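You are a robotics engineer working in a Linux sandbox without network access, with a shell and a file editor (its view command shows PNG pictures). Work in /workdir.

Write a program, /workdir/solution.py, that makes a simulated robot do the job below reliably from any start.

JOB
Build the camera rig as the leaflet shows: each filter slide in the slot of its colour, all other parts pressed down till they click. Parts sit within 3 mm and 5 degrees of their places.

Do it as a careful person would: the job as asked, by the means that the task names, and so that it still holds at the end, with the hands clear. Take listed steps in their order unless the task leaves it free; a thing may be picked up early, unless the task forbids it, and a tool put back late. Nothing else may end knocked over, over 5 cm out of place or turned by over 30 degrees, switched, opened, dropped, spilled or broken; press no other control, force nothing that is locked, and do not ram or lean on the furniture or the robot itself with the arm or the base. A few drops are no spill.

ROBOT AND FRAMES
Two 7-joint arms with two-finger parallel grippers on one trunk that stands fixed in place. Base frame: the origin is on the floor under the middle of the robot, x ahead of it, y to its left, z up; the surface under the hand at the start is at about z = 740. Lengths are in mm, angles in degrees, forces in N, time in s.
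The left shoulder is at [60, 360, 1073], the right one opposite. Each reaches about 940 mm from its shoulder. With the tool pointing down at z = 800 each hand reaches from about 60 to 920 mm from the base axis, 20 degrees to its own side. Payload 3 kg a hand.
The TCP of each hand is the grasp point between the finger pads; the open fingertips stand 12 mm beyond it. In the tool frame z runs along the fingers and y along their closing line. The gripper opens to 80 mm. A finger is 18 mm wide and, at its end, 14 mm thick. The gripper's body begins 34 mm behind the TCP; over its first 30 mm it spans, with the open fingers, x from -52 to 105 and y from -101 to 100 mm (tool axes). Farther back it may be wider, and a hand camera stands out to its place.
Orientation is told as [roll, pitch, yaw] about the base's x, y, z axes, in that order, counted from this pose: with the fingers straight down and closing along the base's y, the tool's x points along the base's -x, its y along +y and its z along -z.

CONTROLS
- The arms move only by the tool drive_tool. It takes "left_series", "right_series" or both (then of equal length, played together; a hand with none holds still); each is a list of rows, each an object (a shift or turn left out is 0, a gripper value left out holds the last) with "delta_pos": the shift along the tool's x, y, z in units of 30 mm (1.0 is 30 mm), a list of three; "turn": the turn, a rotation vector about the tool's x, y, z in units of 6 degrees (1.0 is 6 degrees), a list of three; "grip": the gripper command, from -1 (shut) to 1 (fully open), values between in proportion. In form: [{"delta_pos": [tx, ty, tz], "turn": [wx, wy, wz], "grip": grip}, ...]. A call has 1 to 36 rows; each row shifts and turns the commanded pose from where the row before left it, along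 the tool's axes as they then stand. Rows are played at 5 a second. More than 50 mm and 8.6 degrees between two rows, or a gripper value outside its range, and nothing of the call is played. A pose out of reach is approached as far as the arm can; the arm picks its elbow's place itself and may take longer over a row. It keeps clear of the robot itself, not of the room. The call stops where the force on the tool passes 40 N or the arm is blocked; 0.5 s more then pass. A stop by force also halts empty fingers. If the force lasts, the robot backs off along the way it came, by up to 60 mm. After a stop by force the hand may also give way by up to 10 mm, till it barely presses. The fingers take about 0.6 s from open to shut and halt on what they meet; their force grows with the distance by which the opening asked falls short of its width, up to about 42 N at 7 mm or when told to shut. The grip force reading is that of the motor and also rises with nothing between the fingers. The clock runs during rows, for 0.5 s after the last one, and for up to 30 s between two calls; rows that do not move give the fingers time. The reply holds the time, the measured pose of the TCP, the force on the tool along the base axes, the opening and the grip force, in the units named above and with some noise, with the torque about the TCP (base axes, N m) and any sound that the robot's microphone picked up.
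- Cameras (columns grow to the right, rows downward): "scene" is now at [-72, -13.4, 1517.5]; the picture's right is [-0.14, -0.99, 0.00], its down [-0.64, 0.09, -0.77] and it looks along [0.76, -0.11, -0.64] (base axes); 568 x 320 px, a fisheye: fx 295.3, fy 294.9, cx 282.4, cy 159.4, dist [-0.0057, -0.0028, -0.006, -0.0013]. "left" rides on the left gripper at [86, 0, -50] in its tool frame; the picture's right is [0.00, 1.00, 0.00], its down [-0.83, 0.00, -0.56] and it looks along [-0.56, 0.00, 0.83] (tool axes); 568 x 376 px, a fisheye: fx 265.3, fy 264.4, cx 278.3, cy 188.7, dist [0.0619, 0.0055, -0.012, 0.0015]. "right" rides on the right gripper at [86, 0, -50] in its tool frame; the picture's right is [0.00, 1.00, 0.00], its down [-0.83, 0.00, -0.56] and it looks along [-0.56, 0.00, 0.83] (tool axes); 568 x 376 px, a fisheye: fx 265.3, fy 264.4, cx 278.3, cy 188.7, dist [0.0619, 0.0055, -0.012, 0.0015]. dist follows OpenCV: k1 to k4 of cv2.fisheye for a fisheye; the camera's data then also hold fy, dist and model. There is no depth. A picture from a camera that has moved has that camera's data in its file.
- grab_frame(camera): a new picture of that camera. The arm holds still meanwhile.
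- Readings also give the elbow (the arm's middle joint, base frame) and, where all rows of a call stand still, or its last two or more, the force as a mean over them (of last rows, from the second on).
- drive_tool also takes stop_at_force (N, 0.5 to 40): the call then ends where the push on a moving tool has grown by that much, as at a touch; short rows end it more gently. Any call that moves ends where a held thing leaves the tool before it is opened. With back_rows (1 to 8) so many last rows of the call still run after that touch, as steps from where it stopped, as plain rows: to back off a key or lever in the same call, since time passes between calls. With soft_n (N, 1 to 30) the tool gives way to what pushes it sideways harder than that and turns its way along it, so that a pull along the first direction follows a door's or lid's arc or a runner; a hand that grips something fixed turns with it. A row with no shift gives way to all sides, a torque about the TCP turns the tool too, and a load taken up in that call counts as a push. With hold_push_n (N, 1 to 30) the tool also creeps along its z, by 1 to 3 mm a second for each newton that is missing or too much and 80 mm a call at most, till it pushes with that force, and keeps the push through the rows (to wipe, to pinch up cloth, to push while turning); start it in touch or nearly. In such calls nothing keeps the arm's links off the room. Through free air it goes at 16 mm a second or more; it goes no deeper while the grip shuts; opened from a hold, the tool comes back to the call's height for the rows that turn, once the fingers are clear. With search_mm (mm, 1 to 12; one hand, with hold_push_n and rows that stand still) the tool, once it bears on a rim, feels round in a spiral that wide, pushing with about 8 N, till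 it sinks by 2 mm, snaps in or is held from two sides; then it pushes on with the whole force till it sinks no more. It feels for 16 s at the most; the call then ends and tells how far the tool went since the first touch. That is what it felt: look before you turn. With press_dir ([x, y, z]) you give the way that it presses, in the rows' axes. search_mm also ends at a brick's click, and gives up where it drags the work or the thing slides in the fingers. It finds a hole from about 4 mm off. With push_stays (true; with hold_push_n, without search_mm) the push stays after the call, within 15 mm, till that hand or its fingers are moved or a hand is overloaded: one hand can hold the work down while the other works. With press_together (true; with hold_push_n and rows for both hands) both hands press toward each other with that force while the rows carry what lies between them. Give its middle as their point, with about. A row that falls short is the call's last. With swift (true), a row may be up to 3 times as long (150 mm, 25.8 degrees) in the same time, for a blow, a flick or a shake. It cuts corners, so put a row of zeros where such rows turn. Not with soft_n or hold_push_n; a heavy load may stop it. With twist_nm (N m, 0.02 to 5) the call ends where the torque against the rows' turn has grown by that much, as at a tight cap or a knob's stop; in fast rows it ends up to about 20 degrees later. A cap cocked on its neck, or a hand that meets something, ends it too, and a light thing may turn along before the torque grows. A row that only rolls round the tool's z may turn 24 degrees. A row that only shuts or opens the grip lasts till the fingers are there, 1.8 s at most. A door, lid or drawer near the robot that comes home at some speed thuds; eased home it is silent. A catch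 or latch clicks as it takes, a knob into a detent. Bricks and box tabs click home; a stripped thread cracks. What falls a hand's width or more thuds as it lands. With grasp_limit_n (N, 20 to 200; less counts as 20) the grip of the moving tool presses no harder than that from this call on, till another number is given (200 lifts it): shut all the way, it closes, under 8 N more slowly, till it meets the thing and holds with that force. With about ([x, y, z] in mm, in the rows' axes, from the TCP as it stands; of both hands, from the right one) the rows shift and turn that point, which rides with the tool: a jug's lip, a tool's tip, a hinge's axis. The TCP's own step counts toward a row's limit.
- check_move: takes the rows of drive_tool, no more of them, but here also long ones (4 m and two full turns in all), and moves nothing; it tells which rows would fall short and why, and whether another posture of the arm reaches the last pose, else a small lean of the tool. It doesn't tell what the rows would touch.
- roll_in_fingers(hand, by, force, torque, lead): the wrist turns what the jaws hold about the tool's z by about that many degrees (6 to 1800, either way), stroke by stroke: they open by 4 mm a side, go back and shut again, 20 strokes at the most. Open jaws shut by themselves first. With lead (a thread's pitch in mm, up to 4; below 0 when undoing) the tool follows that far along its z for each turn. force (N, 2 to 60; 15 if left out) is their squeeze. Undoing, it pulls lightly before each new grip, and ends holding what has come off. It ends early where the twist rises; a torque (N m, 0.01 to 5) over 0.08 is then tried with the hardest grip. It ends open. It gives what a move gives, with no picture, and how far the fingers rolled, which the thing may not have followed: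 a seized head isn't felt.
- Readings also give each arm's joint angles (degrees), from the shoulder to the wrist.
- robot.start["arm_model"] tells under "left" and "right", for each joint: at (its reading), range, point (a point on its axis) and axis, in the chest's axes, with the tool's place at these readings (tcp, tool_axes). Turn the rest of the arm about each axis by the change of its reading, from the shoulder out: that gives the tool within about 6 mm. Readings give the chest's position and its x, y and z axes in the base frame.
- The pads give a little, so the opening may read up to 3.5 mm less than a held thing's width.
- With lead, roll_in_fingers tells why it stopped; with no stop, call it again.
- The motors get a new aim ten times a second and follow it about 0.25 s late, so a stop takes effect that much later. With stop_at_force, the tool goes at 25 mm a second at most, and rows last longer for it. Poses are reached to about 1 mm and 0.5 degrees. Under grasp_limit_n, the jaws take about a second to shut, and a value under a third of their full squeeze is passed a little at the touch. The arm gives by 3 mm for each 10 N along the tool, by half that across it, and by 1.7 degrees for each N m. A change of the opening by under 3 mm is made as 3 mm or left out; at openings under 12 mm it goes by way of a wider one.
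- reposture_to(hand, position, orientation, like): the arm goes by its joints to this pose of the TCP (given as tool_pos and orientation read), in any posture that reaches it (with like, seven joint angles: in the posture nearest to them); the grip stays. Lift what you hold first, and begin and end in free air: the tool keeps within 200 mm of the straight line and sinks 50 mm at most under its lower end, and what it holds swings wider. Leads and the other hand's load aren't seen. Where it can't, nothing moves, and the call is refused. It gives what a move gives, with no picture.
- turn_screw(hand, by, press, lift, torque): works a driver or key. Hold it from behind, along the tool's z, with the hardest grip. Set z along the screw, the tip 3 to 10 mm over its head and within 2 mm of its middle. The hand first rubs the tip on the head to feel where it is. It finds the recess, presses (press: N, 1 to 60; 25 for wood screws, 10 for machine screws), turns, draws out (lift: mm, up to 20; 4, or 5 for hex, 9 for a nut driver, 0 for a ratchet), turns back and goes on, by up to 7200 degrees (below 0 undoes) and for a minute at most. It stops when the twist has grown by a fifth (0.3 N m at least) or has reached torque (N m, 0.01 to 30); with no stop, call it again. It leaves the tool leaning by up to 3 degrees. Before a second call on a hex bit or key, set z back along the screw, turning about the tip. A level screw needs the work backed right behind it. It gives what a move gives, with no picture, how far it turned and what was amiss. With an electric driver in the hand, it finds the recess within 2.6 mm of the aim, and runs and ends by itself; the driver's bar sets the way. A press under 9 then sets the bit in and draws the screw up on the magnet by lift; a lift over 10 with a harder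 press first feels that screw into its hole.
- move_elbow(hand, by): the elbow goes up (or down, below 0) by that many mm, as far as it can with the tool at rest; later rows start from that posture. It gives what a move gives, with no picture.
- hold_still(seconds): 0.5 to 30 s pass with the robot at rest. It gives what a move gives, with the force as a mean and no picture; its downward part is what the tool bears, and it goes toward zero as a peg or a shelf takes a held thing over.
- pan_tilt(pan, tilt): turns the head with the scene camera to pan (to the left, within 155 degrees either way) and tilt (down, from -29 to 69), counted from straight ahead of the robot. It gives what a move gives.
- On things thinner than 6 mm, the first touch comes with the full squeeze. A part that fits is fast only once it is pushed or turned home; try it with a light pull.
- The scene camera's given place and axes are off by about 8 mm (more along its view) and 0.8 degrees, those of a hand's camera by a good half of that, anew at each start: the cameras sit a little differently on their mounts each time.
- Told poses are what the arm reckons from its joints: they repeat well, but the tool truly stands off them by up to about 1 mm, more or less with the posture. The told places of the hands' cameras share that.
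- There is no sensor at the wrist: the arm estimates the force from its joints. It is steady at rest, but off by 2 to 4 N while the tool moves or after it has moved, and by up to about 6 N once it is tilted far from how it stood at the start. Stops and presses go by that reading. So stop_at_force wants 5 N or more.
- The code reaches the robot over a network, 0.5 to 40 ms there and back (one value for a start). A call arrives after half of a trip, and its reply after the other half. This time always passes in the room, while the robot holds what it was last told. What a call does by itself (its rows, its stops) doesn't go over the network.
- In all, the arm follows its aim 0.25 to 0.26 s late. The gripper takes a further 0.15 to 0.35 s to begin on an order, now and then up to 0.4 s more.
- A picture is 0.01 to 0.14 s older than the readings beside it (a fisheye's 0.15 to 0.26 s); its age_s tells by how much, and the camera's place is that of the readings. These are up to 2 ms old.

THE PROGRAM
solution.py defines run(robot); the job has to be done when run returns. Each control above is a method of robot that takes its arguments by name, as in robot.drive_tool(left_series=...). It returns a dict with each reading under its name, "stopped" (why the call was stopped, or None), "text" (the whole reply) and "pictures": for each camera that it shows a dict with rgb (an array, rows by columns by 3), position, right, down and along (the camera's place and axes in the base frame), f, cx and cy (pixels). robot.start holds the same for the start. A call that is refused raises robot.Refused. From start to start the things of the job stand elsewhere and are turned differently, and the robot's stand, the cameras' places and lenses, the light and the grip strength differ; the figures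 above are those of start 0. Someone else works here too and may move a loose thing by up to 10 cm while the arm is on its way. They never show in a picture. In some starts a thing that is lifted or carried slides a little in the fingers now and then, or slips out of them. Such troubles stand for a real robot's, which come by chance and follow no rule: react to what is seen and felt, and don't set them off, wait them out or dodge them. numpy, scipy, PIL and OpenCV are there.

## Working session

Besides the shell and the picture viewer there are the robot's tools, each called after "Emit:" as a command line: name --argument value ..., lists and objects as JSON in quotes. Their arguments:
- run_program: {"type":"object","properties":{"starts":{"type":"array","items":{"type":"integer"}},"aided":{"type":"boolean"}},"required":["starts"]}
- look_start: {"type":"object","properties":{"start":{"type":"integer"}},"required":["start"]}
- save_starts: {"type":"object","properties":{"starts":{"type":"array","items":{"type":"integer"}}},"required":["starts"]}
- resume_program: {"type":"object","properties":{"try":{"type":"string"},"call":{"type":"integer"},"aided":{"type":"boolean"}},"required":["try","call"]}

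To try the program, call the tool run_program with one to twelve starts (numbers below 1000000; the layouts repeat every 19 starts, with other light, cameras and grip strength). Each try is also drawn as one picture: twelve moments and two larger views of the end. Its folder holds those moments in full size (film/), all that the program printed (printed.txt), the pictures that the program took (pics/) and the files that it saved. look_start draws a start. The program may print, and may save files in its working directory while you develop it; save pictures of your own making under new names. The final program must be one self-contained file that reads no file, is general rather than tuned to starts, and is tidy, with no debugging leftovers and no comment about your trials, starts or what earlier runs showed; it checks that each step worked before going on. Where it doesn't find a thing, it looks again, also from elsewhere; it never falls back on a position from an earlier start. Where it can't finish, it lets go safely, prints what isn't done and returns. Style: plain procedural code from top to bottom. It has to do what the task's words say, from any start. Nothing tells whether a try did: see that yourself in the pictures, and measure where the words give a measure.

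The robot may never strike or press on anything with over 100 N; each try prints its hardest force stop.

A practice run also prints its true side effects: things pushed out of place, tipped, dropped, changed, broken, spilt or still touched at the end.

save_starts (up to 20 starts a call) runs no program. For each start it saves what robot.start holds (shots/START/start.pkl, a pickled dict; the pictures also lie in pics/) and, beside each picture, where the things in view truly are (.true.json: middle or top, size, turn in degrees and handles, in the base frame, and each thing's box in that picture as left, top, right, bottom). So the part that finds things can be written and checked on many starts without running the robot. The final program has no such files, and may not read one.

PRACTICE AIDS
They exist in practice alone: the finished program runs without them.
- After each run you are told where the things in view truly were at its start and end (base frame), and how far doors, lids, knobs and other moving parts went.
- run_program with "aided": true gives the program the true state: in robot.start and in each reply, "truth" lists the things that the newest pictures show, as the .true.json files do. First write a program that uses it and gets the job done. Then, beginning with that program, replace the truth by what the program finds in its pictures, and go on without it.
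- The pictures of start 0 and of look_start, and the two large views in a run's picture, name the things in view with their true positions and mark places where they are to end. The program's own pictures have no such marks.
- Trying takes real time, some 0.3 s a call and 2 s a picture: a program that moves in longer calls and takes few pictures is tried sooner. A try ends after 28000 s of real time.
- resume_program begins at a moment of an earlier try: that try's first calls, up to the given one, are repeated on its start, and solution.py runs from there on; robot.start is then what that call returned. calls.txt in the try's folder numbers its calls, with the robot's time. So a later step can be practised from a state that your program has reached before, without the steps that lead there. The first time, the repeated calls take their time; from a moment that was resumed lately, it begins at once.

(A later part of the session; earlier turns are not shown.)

```bash
cd /workdir && wc -l src/*.py dev/*.py && cat src/a_head.py src/b_solids.py src/c_things.py
```

```text
    85 src/a_head.py
   136 src/b_solids.py
   184 src/c_things.py
   230 src/d_arms.py
   230 src/e_vision.py
   202 src/f_finding.py
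   128 src/g_planning.py
   227 src/h_actions.py
    17 src/i_run.py
   100 dev/ba.py
    21 dev/cam.py
    20 dev/common.py
    25 dev/dims.py
     4 dev/ed.py
    20 dev/exp1.py
    19 dev/exp2.py
    10 dev/exp3.py
    66 dev/hook.py
    50 dev/kin0.py
     5 dev/load.py
    12 dev/mont.py
    40 dev/mv.py
    24 dev/ortho.py
    40 dev/sift_ba.py
    13 dev/t1.py
    19 dev/t2.py
     9 dev/t3.py
    16 dev/t4.py
    21 dev/t5.py
    18 dev/tab.py
    31 dev/tcol.py
    18 dev/tplan.py
    47 dev/tsurvey.py
  2087 total
"""Builds the camera rig of the leaflet with two arms.

Every thing is a small solid model that is found in the hand cameras' pictures and fitted to
their edges. A part is picked up, passed to the other hand where it has to be turned, measured
in the fingers, set into its socket and pressed home. Lengths are in mm, angles in degrees.
"""
import functools
import itertools
from types import SimpleNamespace as Record

import cv2
import numpy as np
from numpy.lib.stride_tricks import sliding_window_view
from scipy.linalg import block_diag
from scipy.spatial import ConvexHull, cKDTree
from scipy.spatial.transform import Rotation

X, Y, Z = np.eye(3)
HANDS = ("left", "right")
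OTHER = {"left": "right", "right": "left"}
RANDOM = np.random.default_rng(0)
WORLD = Record()


class Setback(Exception):
    """A step did not work; the hands are clear and the step may be tried again."""


# ---------------------------------------------------------------- poses

def unit(v):
    v = np.asarray(v, float)
    return v / np.maximum(np.linalg.norm(v, axis=-1, keepdims=True), 1e-9)


def turn(vector):
    """Rotation matrix of a rotation vector."""
    return Rotation.from_rotvec(vector, degrees=True).as_matrix()


def turn_of(rotation):
    return Rotation.from_matrix(rotation).as_rotvec(degrees=True)


def pose(position=(0, 0, 0), rotation=np.eye(3)):
    position, rotation = np.asarray(position, float), np.asarray(rotation, float)
    out = np.zeros(np.broadcast_shapes(position.shape[:-1], rotation.shape[:-2]) + (4, 4))
    out[..., :3, :3], out[..., :3, 3], out[..., 3, 3] = rotation, position, 1
    return out


def inverse(frame):
    return np.linalg.inv(frame)


def carry(frame, points):
    """Points given in a frame, told in that frame's parent."""
    moved = points @ np.swapaxes(frame[..., :3, :3], -1, -2)
    return moved + (frame[:3, 3] if frame.ndim == 2 else frame[..., None, :3, 3])


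def raised(frame, height):
    return pose(Z * height) @ frame


def backed(tool, distance):
    """A tool's pose drawn back along its fingers."""
    return tool @ pose(-Z * distance)


def nudge(frame, step, pivot):
    """The frame shifted by step[:3] and turned by step[3:] about the pivot."""
    return pose(pivot + step[:3], turn(step[3:])) @ pose(-pivot) @ frame


def middle_of(thing):
    return carry(thing.frame, thing.model.middle)


def apart(a, b, point=np.zeros(3)):
    """Distance at a point and angle between two poses of one thing."""
    return (np.linalg.norm(carry(a, point) - carry(b, point)),
            np.linalg.norm(turn_of(a[:3, :3].T @ b[:3, :3])))


# ---------------------------------------------------------------- solid models

# Colours of upturned faces, relative to the table's.
BLACK, GREY, LIGHT_GREY = (.22, .22, .23), (.4, .41, .45), (.53, .56, .6)
SILVER, PAPER, WOOD = (1.05, 1.07, 1.1), (1.0, 1.0, 1.0), (.66, .45, .32)
RED, GREEN, ORANGE, BLUE, NAVY = (.9, .26, .25), (.35, .85, .45), (1.2, .68, .32), (.4, .65, 1.2), (.18, .24, .36)


def loft(near, far, colour, radius=0.0):
    """The convex solid between two polygons, its edges rounded by the radius."""
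    near, far, n = np.array(near, float), np.array(far, float), len(near)
    corners = np.vstack([near, far])
    normals = np.vstack([np.cross(np.roll(near, -1, 0) - near, far - near),
                         np.cross(near[1] - near[0], near[2] - near[1]),
                         np.cross(far[1] - far[0], far[2] - far[1])])
    anchors = np.vstack([near, near[:1], far[:1]])
    normals = unit(normals) * np.sign(((anchors - corners.mean(0)) * normals).sum(1))[:, None]
    edges = []
    for i in range(n):
        j = (i + 1) % n
        edges += [(i, j, i, n), (n + i, n + j, i, n + 1), (j, n + j, i, j)]
    return Record(corners=corners, normals=normals, offsets=(normals * anchors).sum(1),
                  edges=edges, colour=colour, radius=radius)


def box(x0, x1, half, z0, z1, colour, radius=0.0, y=0.0):
    """A box that reaches by half to either side of y."""
    outline = [(x0, y - half), (x1, y - half), (x1, y + half), (x0, y + half)]
    return [loft([(*p, z0) for p in outline], [(*p, z1) for p in outline], colour, radius)]


def rim(x0, x1, half, z0, z1, wall, colour):
    """Four walls round a pocket."""
    return (box(x0, x0 + wall, half, z0, z1, colour) + box(x1 - wall, x1, half, z0, z1, colour)
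            + box(x0 + wall, x1 - wall, wall / 2, z0, z1, colour, y=half - wall / 2)
            + box(x0 + wall, x1 - wall, wall / 2, z0, z1, colour, y=wall / 2 - half))


def window(x0, x1, half, z0, z1, side, low, high, colour):
    """An upright frame with bars of these widths."""
    return (box(x0, x1, half, z0, z0 + low, colour) + box(x0, x1, half, z1 - high, z1, colour)
            + box(x0, x1, side / 2, z0 + low, z1 - high, colour, y=half - side / 2)
            + box(x0, x1, side / 2, z0 + low, z1 - high, colour, y=side / 2 - half))


def rod(axis, start, end, middle, size, colour, sides=12, radius=0.0):
    """A round bar along an axis; middle holds its two other coordinates."""
    angles = np.arange(sides) * 2 * np.pi / sides
    ring = middle + size * 2 / (1 + np.cos(np.pi / sides)) * np.c_[np.cos(angles), np.sin(angles)]
    return [loft(np.insert(ring, axis, start, 1), np.insert(ring, axis, end, 1), colour, radius)]


def hood(x0, x1, back, front, wall, colour):
    """Four flaring walls between two rectangles, each given as (half, bottom, top)."""
    def outline(x, half, z0, z1, inset):
        half, z0, z1 = half - inset, z0 + inset, z1 - inset
        return np.array([(x, -half, z0), (x, half, z0), (x, half, z1), (x, -half, z1)])

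    ends = [(outline(x, *size, 0), outline(x, *size, wall)) for x, size in ((x0, back), (x1, front))]
    return [loft(*[[out[i - 1], out[i], inn[i], inn[i - 1]] for out, inn in ends], colour)
            for i in range(4)]


def placed(solids, frame):
    """The solids moved to a pose."""
    return [loft(*np.split(carry(frame, s.corners), 2), s.colour, s.radius) for s in solids]


def gap(model, points):
    """Distance (a lower bound, negative inside) from points to each solid of a model."""
    return np.maximum.reduceat(points @ model.normals.T - model.offsets, model.first, axis=-1)


def model_of(solids, spacing=3.0):
    """The solids' planes, with sample points along their edges and over their skin."""
    counts = [len(s.normals) for s in solids]
    corners = np.vstack([s.corners for s in solids])
    middle = (corners.min(0) + corners.max(0)) / 2
    model = Record(
        solids=solids, corners=corners, middle=middle, size=np.linalg.norm(corners - middle, axis=1).max(),
        normals=np.vstack([s.normals for s in solids]), offsets=np.hstack([s.offsets for s in solids]),
        first=np.cumsum([0] + counts[:-1]), colours=np.repeat([s.colour for s in solids], counts, axis=0))
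    rows, skin = [], [corners]
    for index, solid in enumerate(solids):
        for i, j, one, two in solid.edges:
            a, b = solid.corners[i], solid.corners[j]
            length = np.linalg.norm(b - a)
            free = length - 2 * min(solid.radius + 0.5, length / 2)
            n = max(1, round(free / spacing))
            for share in 0.5 + (np.arange(n) - (n - 1) / 2) * free / n / length if length > 1 else ():
                rows.append([*(a + (b - a) * share), *(b - a) / length, *solid.normals[one],
                             *solid.normals[two], solid.radius, index])
        low, high = solid.corners.min(0), solid.corners.max(0)
        axes = [np.linspace(l, h, int((h - l) / spacing / 2.5) + 2) for l, h in zip(low, high)]
        grid = np.stack(np.meshgrid(*axes), -1).reshape(-1, 3)
        depth = (grid @ solid.normals.T - solid.offsets).max(1)
        skin.append(grid[(depth < 0.01) & (depth > -spacing)])
    rows = np.array(rows)
    edge, model.along, model.sides = rows[:, :3], rows[:, 3:6], rows[:, 6:12].reshape(-1, 2, 3)
    model.radius, model.owner = rows[:, 12:13], rows[:, 13].astype(int)
    one, two = model.sides[:, 0], model.sides[:, 1]
    cosine = (one * two).sum(1, keepdims=True)
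    model.core = edge - model.radius * (one + two) / (1 + cosine)
    probes = np.stack([edge + 0.05 * a - 0.3 * unit(b - cosine * a) for a, b in ((one, two), (two, one))], 1)
    model.buried = gap(model, probes).min(-1) < 0
    skin = np.vstack(skin + [edge])
    model.skin = skin[np.unique(np.round(skin / spacing / 1.5), axis=0, return_index=True)[1]]
    return model


def cast(model, frame, origin, rays, skip=None):
    """Depth and colour where rays first meet a placed model; skip names a solid for each ray."""
    depth, colour = np.full(len(rays), np.inf), np.zeros((len(rays), 3))
    origin, local = carry(inverse(frame), origin), rays @ frame[:3, :3]
    ahead = local @ (model.middle - origin)
    near = np.flatnonzero((np.sum((model.middle - origin) ** 2) - ahead ** 2 < model.size ** 2)
                          & (ahead > -model.size))
    if len(near):
        slope = (model.normals @ local[near].T + 1e-9).astype(np.float32)
        reach = (model.offsets - model.normals @ origin).astype(np.float32)[:, None] / slope
        entries, exits = np.where(slope < 0, reach, -np.inf), np.where(slope < 0, np.inf, reach)
        entry = np.maximum.reduceat(entries, model.first)
        entry[(entry > np.minimum.reduceat(exits, model.first)) | (entry < 0)] = np.inf
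        if skip is not None:
            entry[skip[near], np.arange(len(near))] = np.inf
        depth[near] = first = entry.min(0)
        own = np.arange(len(slope))[:, None] >= model.first[entry.argmin(0)]
        face = (own & (entries == first)).argmax(0)
        colour[near] = shade(model.colours[face], model.normals[face] @ frame[2, :3])
    return depth, colour


def shade(colours, upward):
    return colours * np.maximum(0.56 + 0.44 * upward[:, None], 0.4)




# ---------------------------------------------------------------- the things
# A part's frame has its origin under the middle of its foot and, once built in, the stand's axes.

def stand_solids():
    solids = (box(-150, 150, 58, 0, 14, GREY, 3) + box(-60, 40, 42, 14, 42, GREY, 2)
              + box(89, 133, 42, 15, 35, GREY, 1.5) + box(-127, -77, 42, 15, 35, GREY, 1.5)
              + rim(-54, 34, 26, 42, 48, 3.4, SILVER) + rim(90.5, 133.5, 34, 35, 41, 3.4, SILVER)
              + rim(-124, -80, 30, 35, 49, 3.4, BLACK))
    for y in (-30, 30):
        solids += rod(0, -144, 147, (y, 25), 7.3, SILVER)
    for x in (-102, 112):
        solids += rod(1, -51, -42, (x, 25), 6.8, RED)
    return solids


def camera_solids():
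    return (box(-40, 40, 22, 0, 7, SILVER) + box(-50, 40, 28, 7, 71, LIGHT_GREY, 4)
            + rim(-37, 27, 17.6, 71, 76.5, 3.4, SILVER) + rod(0, 40, 44, (0, 39), 25, SILVER, 20)
            + rod(0, 44, 54, (0, 39), 24.5, BLACK, 20) + rod(0, 54, 100, (0, 39), 26, BLACK, 20, 2)
            + box(-13, 30, 28.1, 28.6, 48.4, BLACK) + rod(1, -28.1, 28.1, (-30, 41), 6.3, RED))


def battery_solids():
    return (box(-18, 18, 26, 0, 2.5, BLACK) + box(-17.8, 17.8, 25.8, 2.5, 69.6, BLACK, 1)
            + box(-15.5, 15.5, 25.9, 56, 66, GREEN))


def matte_solids():
    solids = (box(-17.5, 17.5, 30, 0, 7, SILVER) + box(-18.5, 18.5, 46, 7, 12, BLACK)
              + hood(18.5, 36.4, (45.2, 12, 89), (58.2, 9, 89), 3, BLACK))
    for x0, x1 in ((-18.5, -14.5), (-4.7, 4.7), (14.5, 18.5)):
        solids += window(x0, x1, 46, 12, 89, 14, 5.5, 11, BLACK)
    for y in (-44, 44):
        solids += (box(-18.5, 18.5, 2, 12, 89, BLACK, y=y) + box(-16.2, -3, 2.2, 57, 89.2, ORANGE, y=y)
                   + box(3, 16.2, 2.2, 57, 89.2, BLUE, y=y))
    return solids


def slide_solids(colour):
    glass = tuple(0.55 * np.array(colour) + 0.65)
    return (window(-3, 3, 40, 0, 71.3, 7.5, 7.5, 7.5, colour) + box(-0.8, 0.8, 32.5, 7.5, 63.8, glass)
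            + box(-3, 3, 13.7, 71.3, 98, colour))


def handle_solids():
    return (box(-28, 28, 14, 0, 6, SILVER) + box(5, 25.5, 10, 6, 26, BLACK, 1)
            + box(4.2, 41.8, 16.8, 26, 44, BLACK, 1) + rim(4.2, 41.8, 16.8, 44, 49, 3, SILVER)
            + box(-52, 4.2, 11, 26, 43.4, WOOD, 5))


def monitor_solids():
    return (box(-15, 15, 13, 0, 6, SILVER) + box(-8, 8, 5.6, 6, 13, BLACK)
            + box(-46, 46, 8, 13, 71, BLACK, 3.5) + box(-42, 42, 0.1, 17, 67, NAVY, y=-8))


def holder_solids():
    return (box(-42, 42, 50, 0, 4.5, GREY) + rim(-31.3, -16.7, 44.5, 4.5, 21, 3.4, GREY)
            + rim(16.7, 31.3, 44.5, 4.5, 21, 3.4, GREY))


def leaflet_solids():
    """The two large dark pictures at the leaflet's foot, by which it is known."""
    prints = box(12, 189, 0.2, 18, 87, GREY) + box(-138, -56, 0.2, 25, 64, GREY)
    return placed(prints, pose([0, -100, 0], turn(-30 * X)))


def easel_solids():
    return [loft(*[[(x, -100, 0), (x, 100, 0), (x, 57, 270)] for x in (-212, 212)], PAPER)]


def pinches(points, axis, width, toward, fan, firm=False):
    """Places to pinch along an axis, coming from within fan of toward; firm ones serve to press home."""
    return [Record(point=point, axis=unit(axis), width=width, toward=unit(toward), fan=fan, firm=firm)
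            for point in points]


def camera_pinches():
    return (pinches([(-15, 0, 58), (0, 0, 58), (15, 0, 58)], Y, 56, -Z, 45, True)
            + pinches([(-35, 0, 39)], Y, 56, X, 75) + pinches([(0, 0, 20)], Y, 56, Z, 45)
            + pinches([(66, 0, 39), (86, 0, 39)], Z, 52, -Y, 180)
            + pinches([(66, 0, 39), (86, 0, 39)], Y, 52, -Z, 180))


def battery_pinches():
    return (pinches([(x, 0, 56) for x in (-5, 0, 5)], Y, 52, -Z, 60, True)
            + pinches([(0, 0, 56)], X, 36, -Z, 60, True)
            + pinches([(0, 0, 14), (0, 0, 35)], Y, 52, Z, 135)
            + pinches([(0, y, z) for y in (-12, 12) for z in (14, 56)], X, 36, Z, 180))


def matte_pinches():
    found = (pinches([(9, y, 88) for y in (-14, 0, 14)], X, 55, -Z, 30, True)
             + pinches([(33, y, z) for y in (-25, 0, 25) for z in (10.8, 87.5)], Z, 3, -X, 45)
             + pinches([(-10, 0, 83.5)], Z, 11, X, 45) + pinches([(-10, 0, 8.7)], Z, 17.5, X, 45))
    for side in (-1, 1):
        found += (pinches([(-10, 39 * side, 48)], Y, 14, X, 45)
                  + pinches([(35, 55.7 * side, z) for z in (35, 62)], (-13, 17.9 * side, 0), 2.5, (-17.9, -13 * side, 0), 30))
    return found


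def slide_pinches():
    return (pinches([(0, 0, 92)], Y, 27.4, -Z, 60, True) + pinches([(0, 0, 88)], Y, 27.4, Z, 120)
            + pinches([(0, -27, 35.6), (0, 27, 35.6)], Z, 71.3, X, 180))


def handle_pinches():
    return (pinches([(-12, 0, 37), (-18, 0, 37)], Y, 22, -Z, 45, True) + pinches([(18, 0, 38)], Y, 33.6, -Z, 45, True)
            + pinches([(-25, 0, 35), (-41, 0, 35)], Y, 22, Z, 180) + pinches([(26, 0, 36)], Y, 33.6, Z, 135)
            + pinches([(-41, y, 34.7) for y in (-2, 2)], Z, 17.4, Y, 180)
            + pinches([(16, y, 24.5) for y in (-8, 8)], Z, 49, Y, 180))


def monitor_pinches():
    return (pinches([(x, 0, 58) for x in (-10, 0, 10)], Y, 16, -Z, 45, True)
            + pinches([(-33, 0, 42), (33, 0, 42)], Y, 16, Z, 180)
            + pinches([(x, y, 42) for x in (-34, 34) for y in (-5, 5)], Z, 58, Y, 180))


def rests_of(model, heart, twin):
    """The poses, over a table's origin, in which a model can lie."""
    hull, found = ConvexHull(model.corners), []
    for down in hull.equations[:, :3]:
        height = model.corners @ down
        tilt = Rotation.align_vectors([-Z], [down])[0].as_matrix()
        feet = (model.corners[height > height.max() - 0.3] - heart) @ tilt.T
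        margin = -ConvexHull(feet[:, :2], qhull_options="QJ").equations[:, 2].max()
        found.append((margin, down, pose([*-(tilt @ model.middle)[:2], height.max()], tilt)))
    rests, downs = [], []
    for margin, down, rest in sorted(found, key=lambda entry: -entry[0]):
        if margin > 2.5 and all(down @ other < 0.97 for other in downs):
            rests.append(rest)
            downs += [down, down * [-1, -1, 1]] if twin else [down]
    return rests


def thing_of(name, solids, sites=(), seat=None, depth=0, twin=False, spacing=3.0, sure=1.25):
    """A part has a seat on the stand, in a socket of this depth; a twin looks the same turned half round.

    A match that scores more than sure counts as the thing.
    """
    model = model_of(solids, spacing)
    heart = np.average([s.corners.mean(0) for s in solids], axis=0,
                       weights=[ConvexHull(s.corners).volume for s in solids])
    return Record(name=name, model=model, heart=heart, sites=sites, seat=seat and pose(seat), depth=depth,
                  twin=twin, sure=sure, rests=rests_of(model, heart, twin) if seat else [pose()],
                  frame=None, built=False, grasps=None, slide=name.endswith("slide"), telling=np.ones(4, np.float32))


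def make_things():
    """The stand, the leaflet, the slides' holder, and the parts in the leaflet's order."""
    parts = [
        thing_of("camera", camera_solids(), camera_pinches(), (-10, 0, 42), 6),
        thing_of("battery", battery_solids(), battery_pinches(), (-102, 0, 35), 14, twin=True),
        thing_of("matte box", matte_solids(), matte_pinches(), (112, 0, 35), 6),
        thing_of("blue slide", slide_solids(BLUE), slide_pinches(), (121.5, 0, 47), 77, twin=True, sure=0.95),
        thing_of("orange slide", slide_solids(ORANGE), slide_pinches(), (102.5, 0, 47), 77, twin=True, sure=0.95),
        thing_of("handle", handle_solids(), handle_pinches(), (-15, 0, 113), 5.5),
        thing_of("monitor", monitor_solids(), monitor_pinches(), (8, 0, 157), 5)]
    for part in parts:
        if part.slide:
            part.rests = [part.rests[0], pose([0, 0, 4.5])]
            part.telling = np.float32([0, 1, 0, 0] if "orange" in part.name else [0, 0, 1, 0])
    return (thing_of("stand", stand_solids(), spacing=4.0, sure=1.0), thing_of("leaflet", leaflet_solids(), sure=1.0),
            thing_of("holder", holder_solids(), twin=True, sure=1.05), parts)


@functools.lru_cache(maxsize=None)
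def gripper_of(opening, swept=True):
    """The gripper in the tool's frame; swept, it is a little fuller and covers the way that it retreats."""
    def outline(x, y0, y1, z):
        return [(-x, y0, z), (x, y0, z), (x, y1, z), (-x, y1, z)]

    solids, inner, back = [], opening / 2, -200 if swept else -86
    for side in (-1, 1):
        solids += box(-9, 9, 7, -7, 12, BLACK, y=side * (inner + 7))
        solids.append(loft(outline(9.5, side * inner, side * (inner + 17), -7),
                           outline(12, side * (inner if swept else inner + 10), side * (inner + 34), -34), SILVER))
    solids.append(loft(outline(21 + 3 * swept, -103, 103, -34), outline(31 + 3 * swept, -106, 106, -70), PAPER))
    solids += (box(-35, 35, 107, -170, -70, PAPER) + box(-58, -25, 20, back, -43, BLACK)
               + box(70, 118, 16, back, -42, BLACK) + box(25, 70, 10, back - 16, -68, BLACK)
               + box(-50, 50, 50, -230, -112, PAPER))
    return model_of(solids, 5.0)
```

```bash
cd /workdir && cat src/d_arms.py
```

```text
# ---------------------------------------------------------------- the arms

SHOULDERS = {"left": np.array([60, 360, 1073.0]), "right": np.array([60, -360, 1073.0])}
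SIGNS = {"left": np.array([-1, 1, -1, 1, -1, 1, -1.0]), "right": np.ones(7)}
LOWEST = np.array([-164, -99, -164, 22, -164, -33, -209.0])
HIGHEST = np.array([164, 99, 164, 174, 164, 179, 119.0])
UPPER_ARM, FOREARM, WRIST = np.array([82.5, 0, 316]), np.array([-82.5, 0, 384]), np.array([-88, 0, 207.0])
DOWNWARD = np.diag([-1.0, 1, -1])
LENS = np.array([86.0, 0, -50])

# Balls (x, y, z, radius) that cover the upper arm, the elbow, the forearm, the wrist and the hand.
BALLS = [np.array(balls, float) for balls in (
    [(0, 0, 130, 75), (20, 0, 230, 70)],
    [(0, -50, 0, 62), (0, 50, 0, 62), (-82, 0, 90, 65)],
    [(0, 0, -210, 62), (0, -45, -150, 58), (0, 45, -150, 58), (0, -70, -75, 48), (0, 70, -75, 48),
     (0, -75, 0, 55), (0, 0, 0, 58), (0, 75, 0, 55)],
    [(-88, 0, -30, 55), (-88, 0, 30, 52)],
    [(0, -65, -140, 42), (0, 65, -130, 42), (0, 0, -135, 50), (0, -72, -72, 48), (0, -24, -72, 44),
     (0, 24, -72, 44), (0, 72, -72, 48), (94, 0, -68, 30), (-40, 0, -65, 28), (55, 0, -88, 18),
     (0, -46, -12, 26), (0, 46, -12, 26), (0, -16, -10, 24), (0, 16, -10, 24)])]
RADII = np.vstack(BALLS)[:, 3]
ARM_BALLS = len(RADII) - len(BALLS[-1])


def about(axis, angles):
    """Rotation matrices about a unit axis by an array of angles in radians."""
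    cross = np.cross(np.eye(3), axis)
    angles = np.asarray(angles)[..., None, None]
    return np.eye(3) + np.sin(angles) * cross + (1 - np.cos(angles)) * (cross @ cross)


def links(hand, joints):
    """Poses of the upper arm, the elbow, the forearm, the wrist and the tool."""
    a = np.moveaxis(np.radians(joints * SIGNS[hand]), -1, 0)
    upper = pose(SHOULDERS[hand], about(Z, a[0]) @ about(Y, a[1]) @ about(Z, a[2]))
    elbow = upper @ pose(UPPER_ARM, about(Y, a[3]))
    forearm = elbow @ pose(FOREARM, about(Z, a[4]))
    wrist = forearm @ pose(rotation=about(Y, a[5]))
    return upper, elbow, forearm, wrist, wrist @ pose(WRIST, about(Z, a[6]))


def balls_of(hand, joints):
    return np.concatenate([carry(frame, balls[:, :3]) for frame, balls in zip(links(hand, joints), BALLS)], -2)


def arm_of(hand, joints=None):
    """Centre and radius of each ball of an arm, as it stands or in all the given postures."""
    centres = balls_of(hand, joints_of(hand) if joints is None else joints)
    return np.c_[centres.reshape(-1, 3), np.resize(RADII, centres.size // 3)]


def postures(hand, tool):
    """Joint angles that put the tool at a pose: all branches, for a sweep of the last joint."""
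    last = np.radians(np.arange(LOWEST[6] + 8, HIGHEST[6] - 7, 3.0)) * SIGNS[hand][6]
    wrist = tool[:3, :3] @ about(Z, -last)
    reach = tool[:3, 3] - wrist @ WRIST - SHOULDERS[hand]
    cosine = (((reach ** 2).sum(1) - UPPER_ARM @ UPPER_ARM - FOREARM @ FOREARM)
              / (2 * np.linalg.norm(UPPER_ARM) * np.linalg.norm(FOREARM)))
    found = []
    with np.errstate(invalid="ignore"):
        bend = np.arccos(cosine) + np.arctan2(*UPPER_ARM[::2]) - np.arctan2(*FOREARM[::2])
        inner, outer = about(Y, -bend) @ UPPER_ARM + FOREARM, np.einsum("nij,ni->nj", wrist, reach)
        for side in (1, -1):
            nod = side * np.arccos(inner[:, 2] / np.hypot(*outer.T[::2])) - np.arctan2(*outer.T[::2])
            nod = (nod + 2) % (2 * np.pi) - 2
            turned = np.einsum("nij,nj->ni", about(Y, nod), outer)
            twist = np.angle((inner[:, 0] + 1j * inner[:, 1]) * (turned[:, 0] - 1j * turned[:, 1]))
            upper = wrist @ about(Y, -nod) @ about(Z, -twist) @ about(Y, -bend)
            for lean in (1, -1):
                found.append(np.c_[np.arctan2(lean * upper[:, 1, 2], lean * upper[:, 0, 2]),
                                   lean * np.arccos(upper[:, 2, 2]),
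                                   np.arctan2(lean * upper[:, 2, 1], -lean * upper[:, 2, 0]), bend, twist, nod, last])
    joints = np.degrees(np.vstack(found)) * SIGNS[hand]
    return joints[((joints > LOWEST + 7) & (joints < HIGHEST - 7)).all(1)]


def strain(hand, joints):
    """How awkward postures are: near a joint's end, or with the elbow low, far back or inward."""
    ends = np.maximum(1 - np.minimum(joints - LOWEST, HIGHEST - joints) / 35, 0)
    elbow = links(hand, joints)[1][..., :3, 3] - SHOULDERS[hand]
    inward = -elbow[..., 1] * np.sign(SHOULDERS[hand][1])
    return (3 * (ends ** 2).sum(-1) + ((330 - elbow[..., 2]) / 250) ** 2 + (joints[..., 0] / 120) ** 2
            + (np.maximum(inward - 130, 0) / 100) ** 2 + (np.minimum(elbow[..., 0], 0) / 100) ** 2)


def tool_of(hand):
    rotation = Rotation.from_euler("xyz", WORLD.state[hand + "_orientation"], degrees=True)
    return pose(WORLD.state[hand + "_tool_pos"], rotation.as_matrix() @ DOWNWARD)


def joints_of(hand):
    return np.array(WORLD.state[hand + "_joint angles"], float)


def width_of(hand):
    return WORLD.state[hand + "_grip_width"]


def others(*left_out):
    """Model and pose of each thing whose place is known."""
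    return [(thing.model, thing.frame) for thing in WORLD.things
            if thing.frame is not None and all(thing is not one for one in left_out)]


def obstacles(*left_out):
    """Points on the skin of those things."""
    return cKDTree(np.vstack([[-1000 * Z]] + [carry(frame, model.skin) for model, frame in others(*left_out)]))


def arm_room(centres, radii, things, other_arm=None):
    """Least distance of each set of balls from the things and from the other arm's balls."""
    room = things.query(centres, distance_upper_bound=200)[0]
    if other_arm is not None:
        room = np.minimum(room, (np.linalg.norm(centres[..., None, :] - other_arm[:, :3], axis=-1)
                                 - other_arm[:, 3]).min(-1))
    return (room - radii).min(-1)


def hand_room(tool, opening, things):
    """Least distance of the gripper from the things and the table."""
    gripper = gripper_of(round(opening))
    near = things.data[things.query_ball_point(carry(tool, -Z * 70), 190)]
    return min(gap(gripper, carry(inverse(tool), near)).min(initial=50),
               carry(tool, gripper.corners)[:, 2].min() - WORLD.table + 1.2)


def stance(hand, track, things, other_arm=None):
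    """Cost and postures of the easiest way to follow a short track of tool poses, or None."""
    chain, cost = [], 0
    for tool in track:
        joints = postures(hand, tool)
        if not len(joints):
            return None
        if chain:
            change = np.abs(chain[-1][:, None] - joints).max(2)
            joints, cost = joints[change.argmin(1)], cost + np.maximum(change.min(1) - 22, 0) / 6
        chain.append(joints)
    chain = np.stack(chain, 1)
    cost = cost + strain(hand, chain).max(1) + np.abs(chain[:, 0] - joints_of(hand)).max(1) / 250
    best = np.argsort(cost)[:12]
    centres = balls_of(hand, chain[best])[..., :ARM_BALLS, :]
    room = np.minimum(arm_room(centres, RADII[:ARM_BALLS], things, other_arm),
                      (centres[..., 2] - RADII[:ARM_BALLS]).min(-1) - WORLD.table).min(1)
    cost = np.where(room > 15, cost[best] + np.maximum(45 - room, 0) / 20, np.inf)
    return Record(cost=cost.min(), joints=chain[best[cost.argmin()]]) if cost.min() < 9 else None


def free_way(hand, goal):
    """Postures through which an arm and its load come to the goal posture clear of everything."""
    start, part = joints_of(hand), WORLD.held[hand]
    things, other_arm = obstacles(part), arm_of(OTHER[hand])
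    load = np.zeros((0, 3))
    if part:
        skin = part.model.skin
        load = carry(inverse(part.grasp.tool), skin[np.unique(np.round(skin / 25), axis=0, return_index=True)[1]])
    radii = np.r_[RADII, np.full(len(load), 12)]

    def room(joints):
        centres = np.concatenate([balls_of(hand, joints), carry(links(hand, joints)[-1], load)], -2)
        return np.c_[arm_room(centres, radii, things, other_arm),
                     (centres[..., 2] - radii).min(-1) - WORLD.table - 80]

    at_start, at_goal = np.minimum(room(np.array([start, goal])) - 4, 35)
    share = np.linspace(0, 1, 49)[:, None]
    needed = np.minimum(np.minimum(at_start + 80 * share, at_goal + 80 * (1 - share)), 35)
    for trial in range(400):
        detour = RANDOM.normal(size=7) * np.array([15, 15, 15, 20, 20, 20, 8]) * min(trial / 40, 2)
        knots = [0, 1] if trial == 0 else [0, 0.5, 1] if trial % 2 else [0, 0.17, 0.83, 1]
        way = np.array([start + (goal - start) * knot + detour * (0 < knot < 1) for knot in knots])
        way[1:-1] = np.clip(way[1:-1], LOWEST + 10, HIGHEST - 10)
        if (room(np.stack([np.interp(share[:, 0], knots, angles) for angles in way.T], 1)) >= needed).all():
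            return [joints for a, b in zip(way, way[1:])
                    for joints in np.linspace(a, b, int(np.abs(b - a).max() / 80) + 2)[1:]]
    raise Setback(f"the {hand} arm finds no free way")


def call(method, **arguments):
    """One call to the robot; keeps the readings and the poses of held parts up to date."""
    try:
        WORLD.state = getattr(WORLD.robot, method)(**arguments)
    except WORLD.robot.Refused as refusal:
        raise Setback(f"{method} was refused: {refusal}") from None
    for hand, part in WORLD.held.items():
        if part:
            part.frame = tool_of(hand) @ inverse(part.grasp.tool)
    return WORLD.state["stopped"]


def travel(hand, goal):
    """Goes through free air to a posture."""
    if np.abs(goal - joints_of(hand)).max() < 4:
        return
    for joints in free_way(hand, goal):
        tool = links(hand, joints)[-1]
        angles = Rotation.from_matrix(tool[:3, :3] @ DOWNWARD).as_euler("xyz", degrees=True)
        stopped = call("reposture_to", hand=hand, position=tool[:3, 3].tolist(), orientation=angles.tolist(),
                       like=joints.tolist())
        if stopped:
            raise Setback(f"the {hand} arm was stopped: {stopped}")


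def drive(hand, target, pace=25, pause=0, **options):
    """Goes straight to a pose, by pace a row, and waits there for some rows; tells why it was stopped."""
    start = tool_of(hand)
    shift, twist = target[:3, 3] - start[:3, 3], turn_of(start[:3, :3].T @ target[:3, :3])
    count = min(int(max(np.linalg.norm(shift) / pace, np.linalg.norm(twist) / 5)) + 1, 30)
    rows = [{"delta_pos": (shift @ start[:3, :3] @ turn(twist * i / count) / count / 30).tolist(),
             "turn": (twist / count / 6).tolist()} for i in range(count)]
    return call("drive_tool", **{hand + "_series": rows + [{}] * pause}, **options)


def shift(hand, step):
    """Shifts the commanded pose a little and waits; gives the force on the tool."""
    row = {"delta_pos": (step @ tool_of(hand)[:3, :3] / 30).tolist()}
    call("drive_tool", **{hand + "_series": [row, {}, {}]})
    return np.array(WORLD.state[hand + "_contact_force"])


def set_grip(hand, opening):
    call("drive_tool", **{hand + "_series": [{"grip": float(opening / 40 - 1)}, {}, {}]})


def park(hand):
    """Takes an arm out of the way, high up on its own side."""
    tool = pose([430, SHOULDERS[hand][1] * 1.3, WORLD.table + 380], DOWNWARD)
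    if apart(tool_of(hand), tool)[0] > 30:
        joints = postures(hand, tool)
        travel(hand, joints[(strain(hand, joints) + np.abs(joints - joints_of(hand)).max(1) / 250).argmin()])
```

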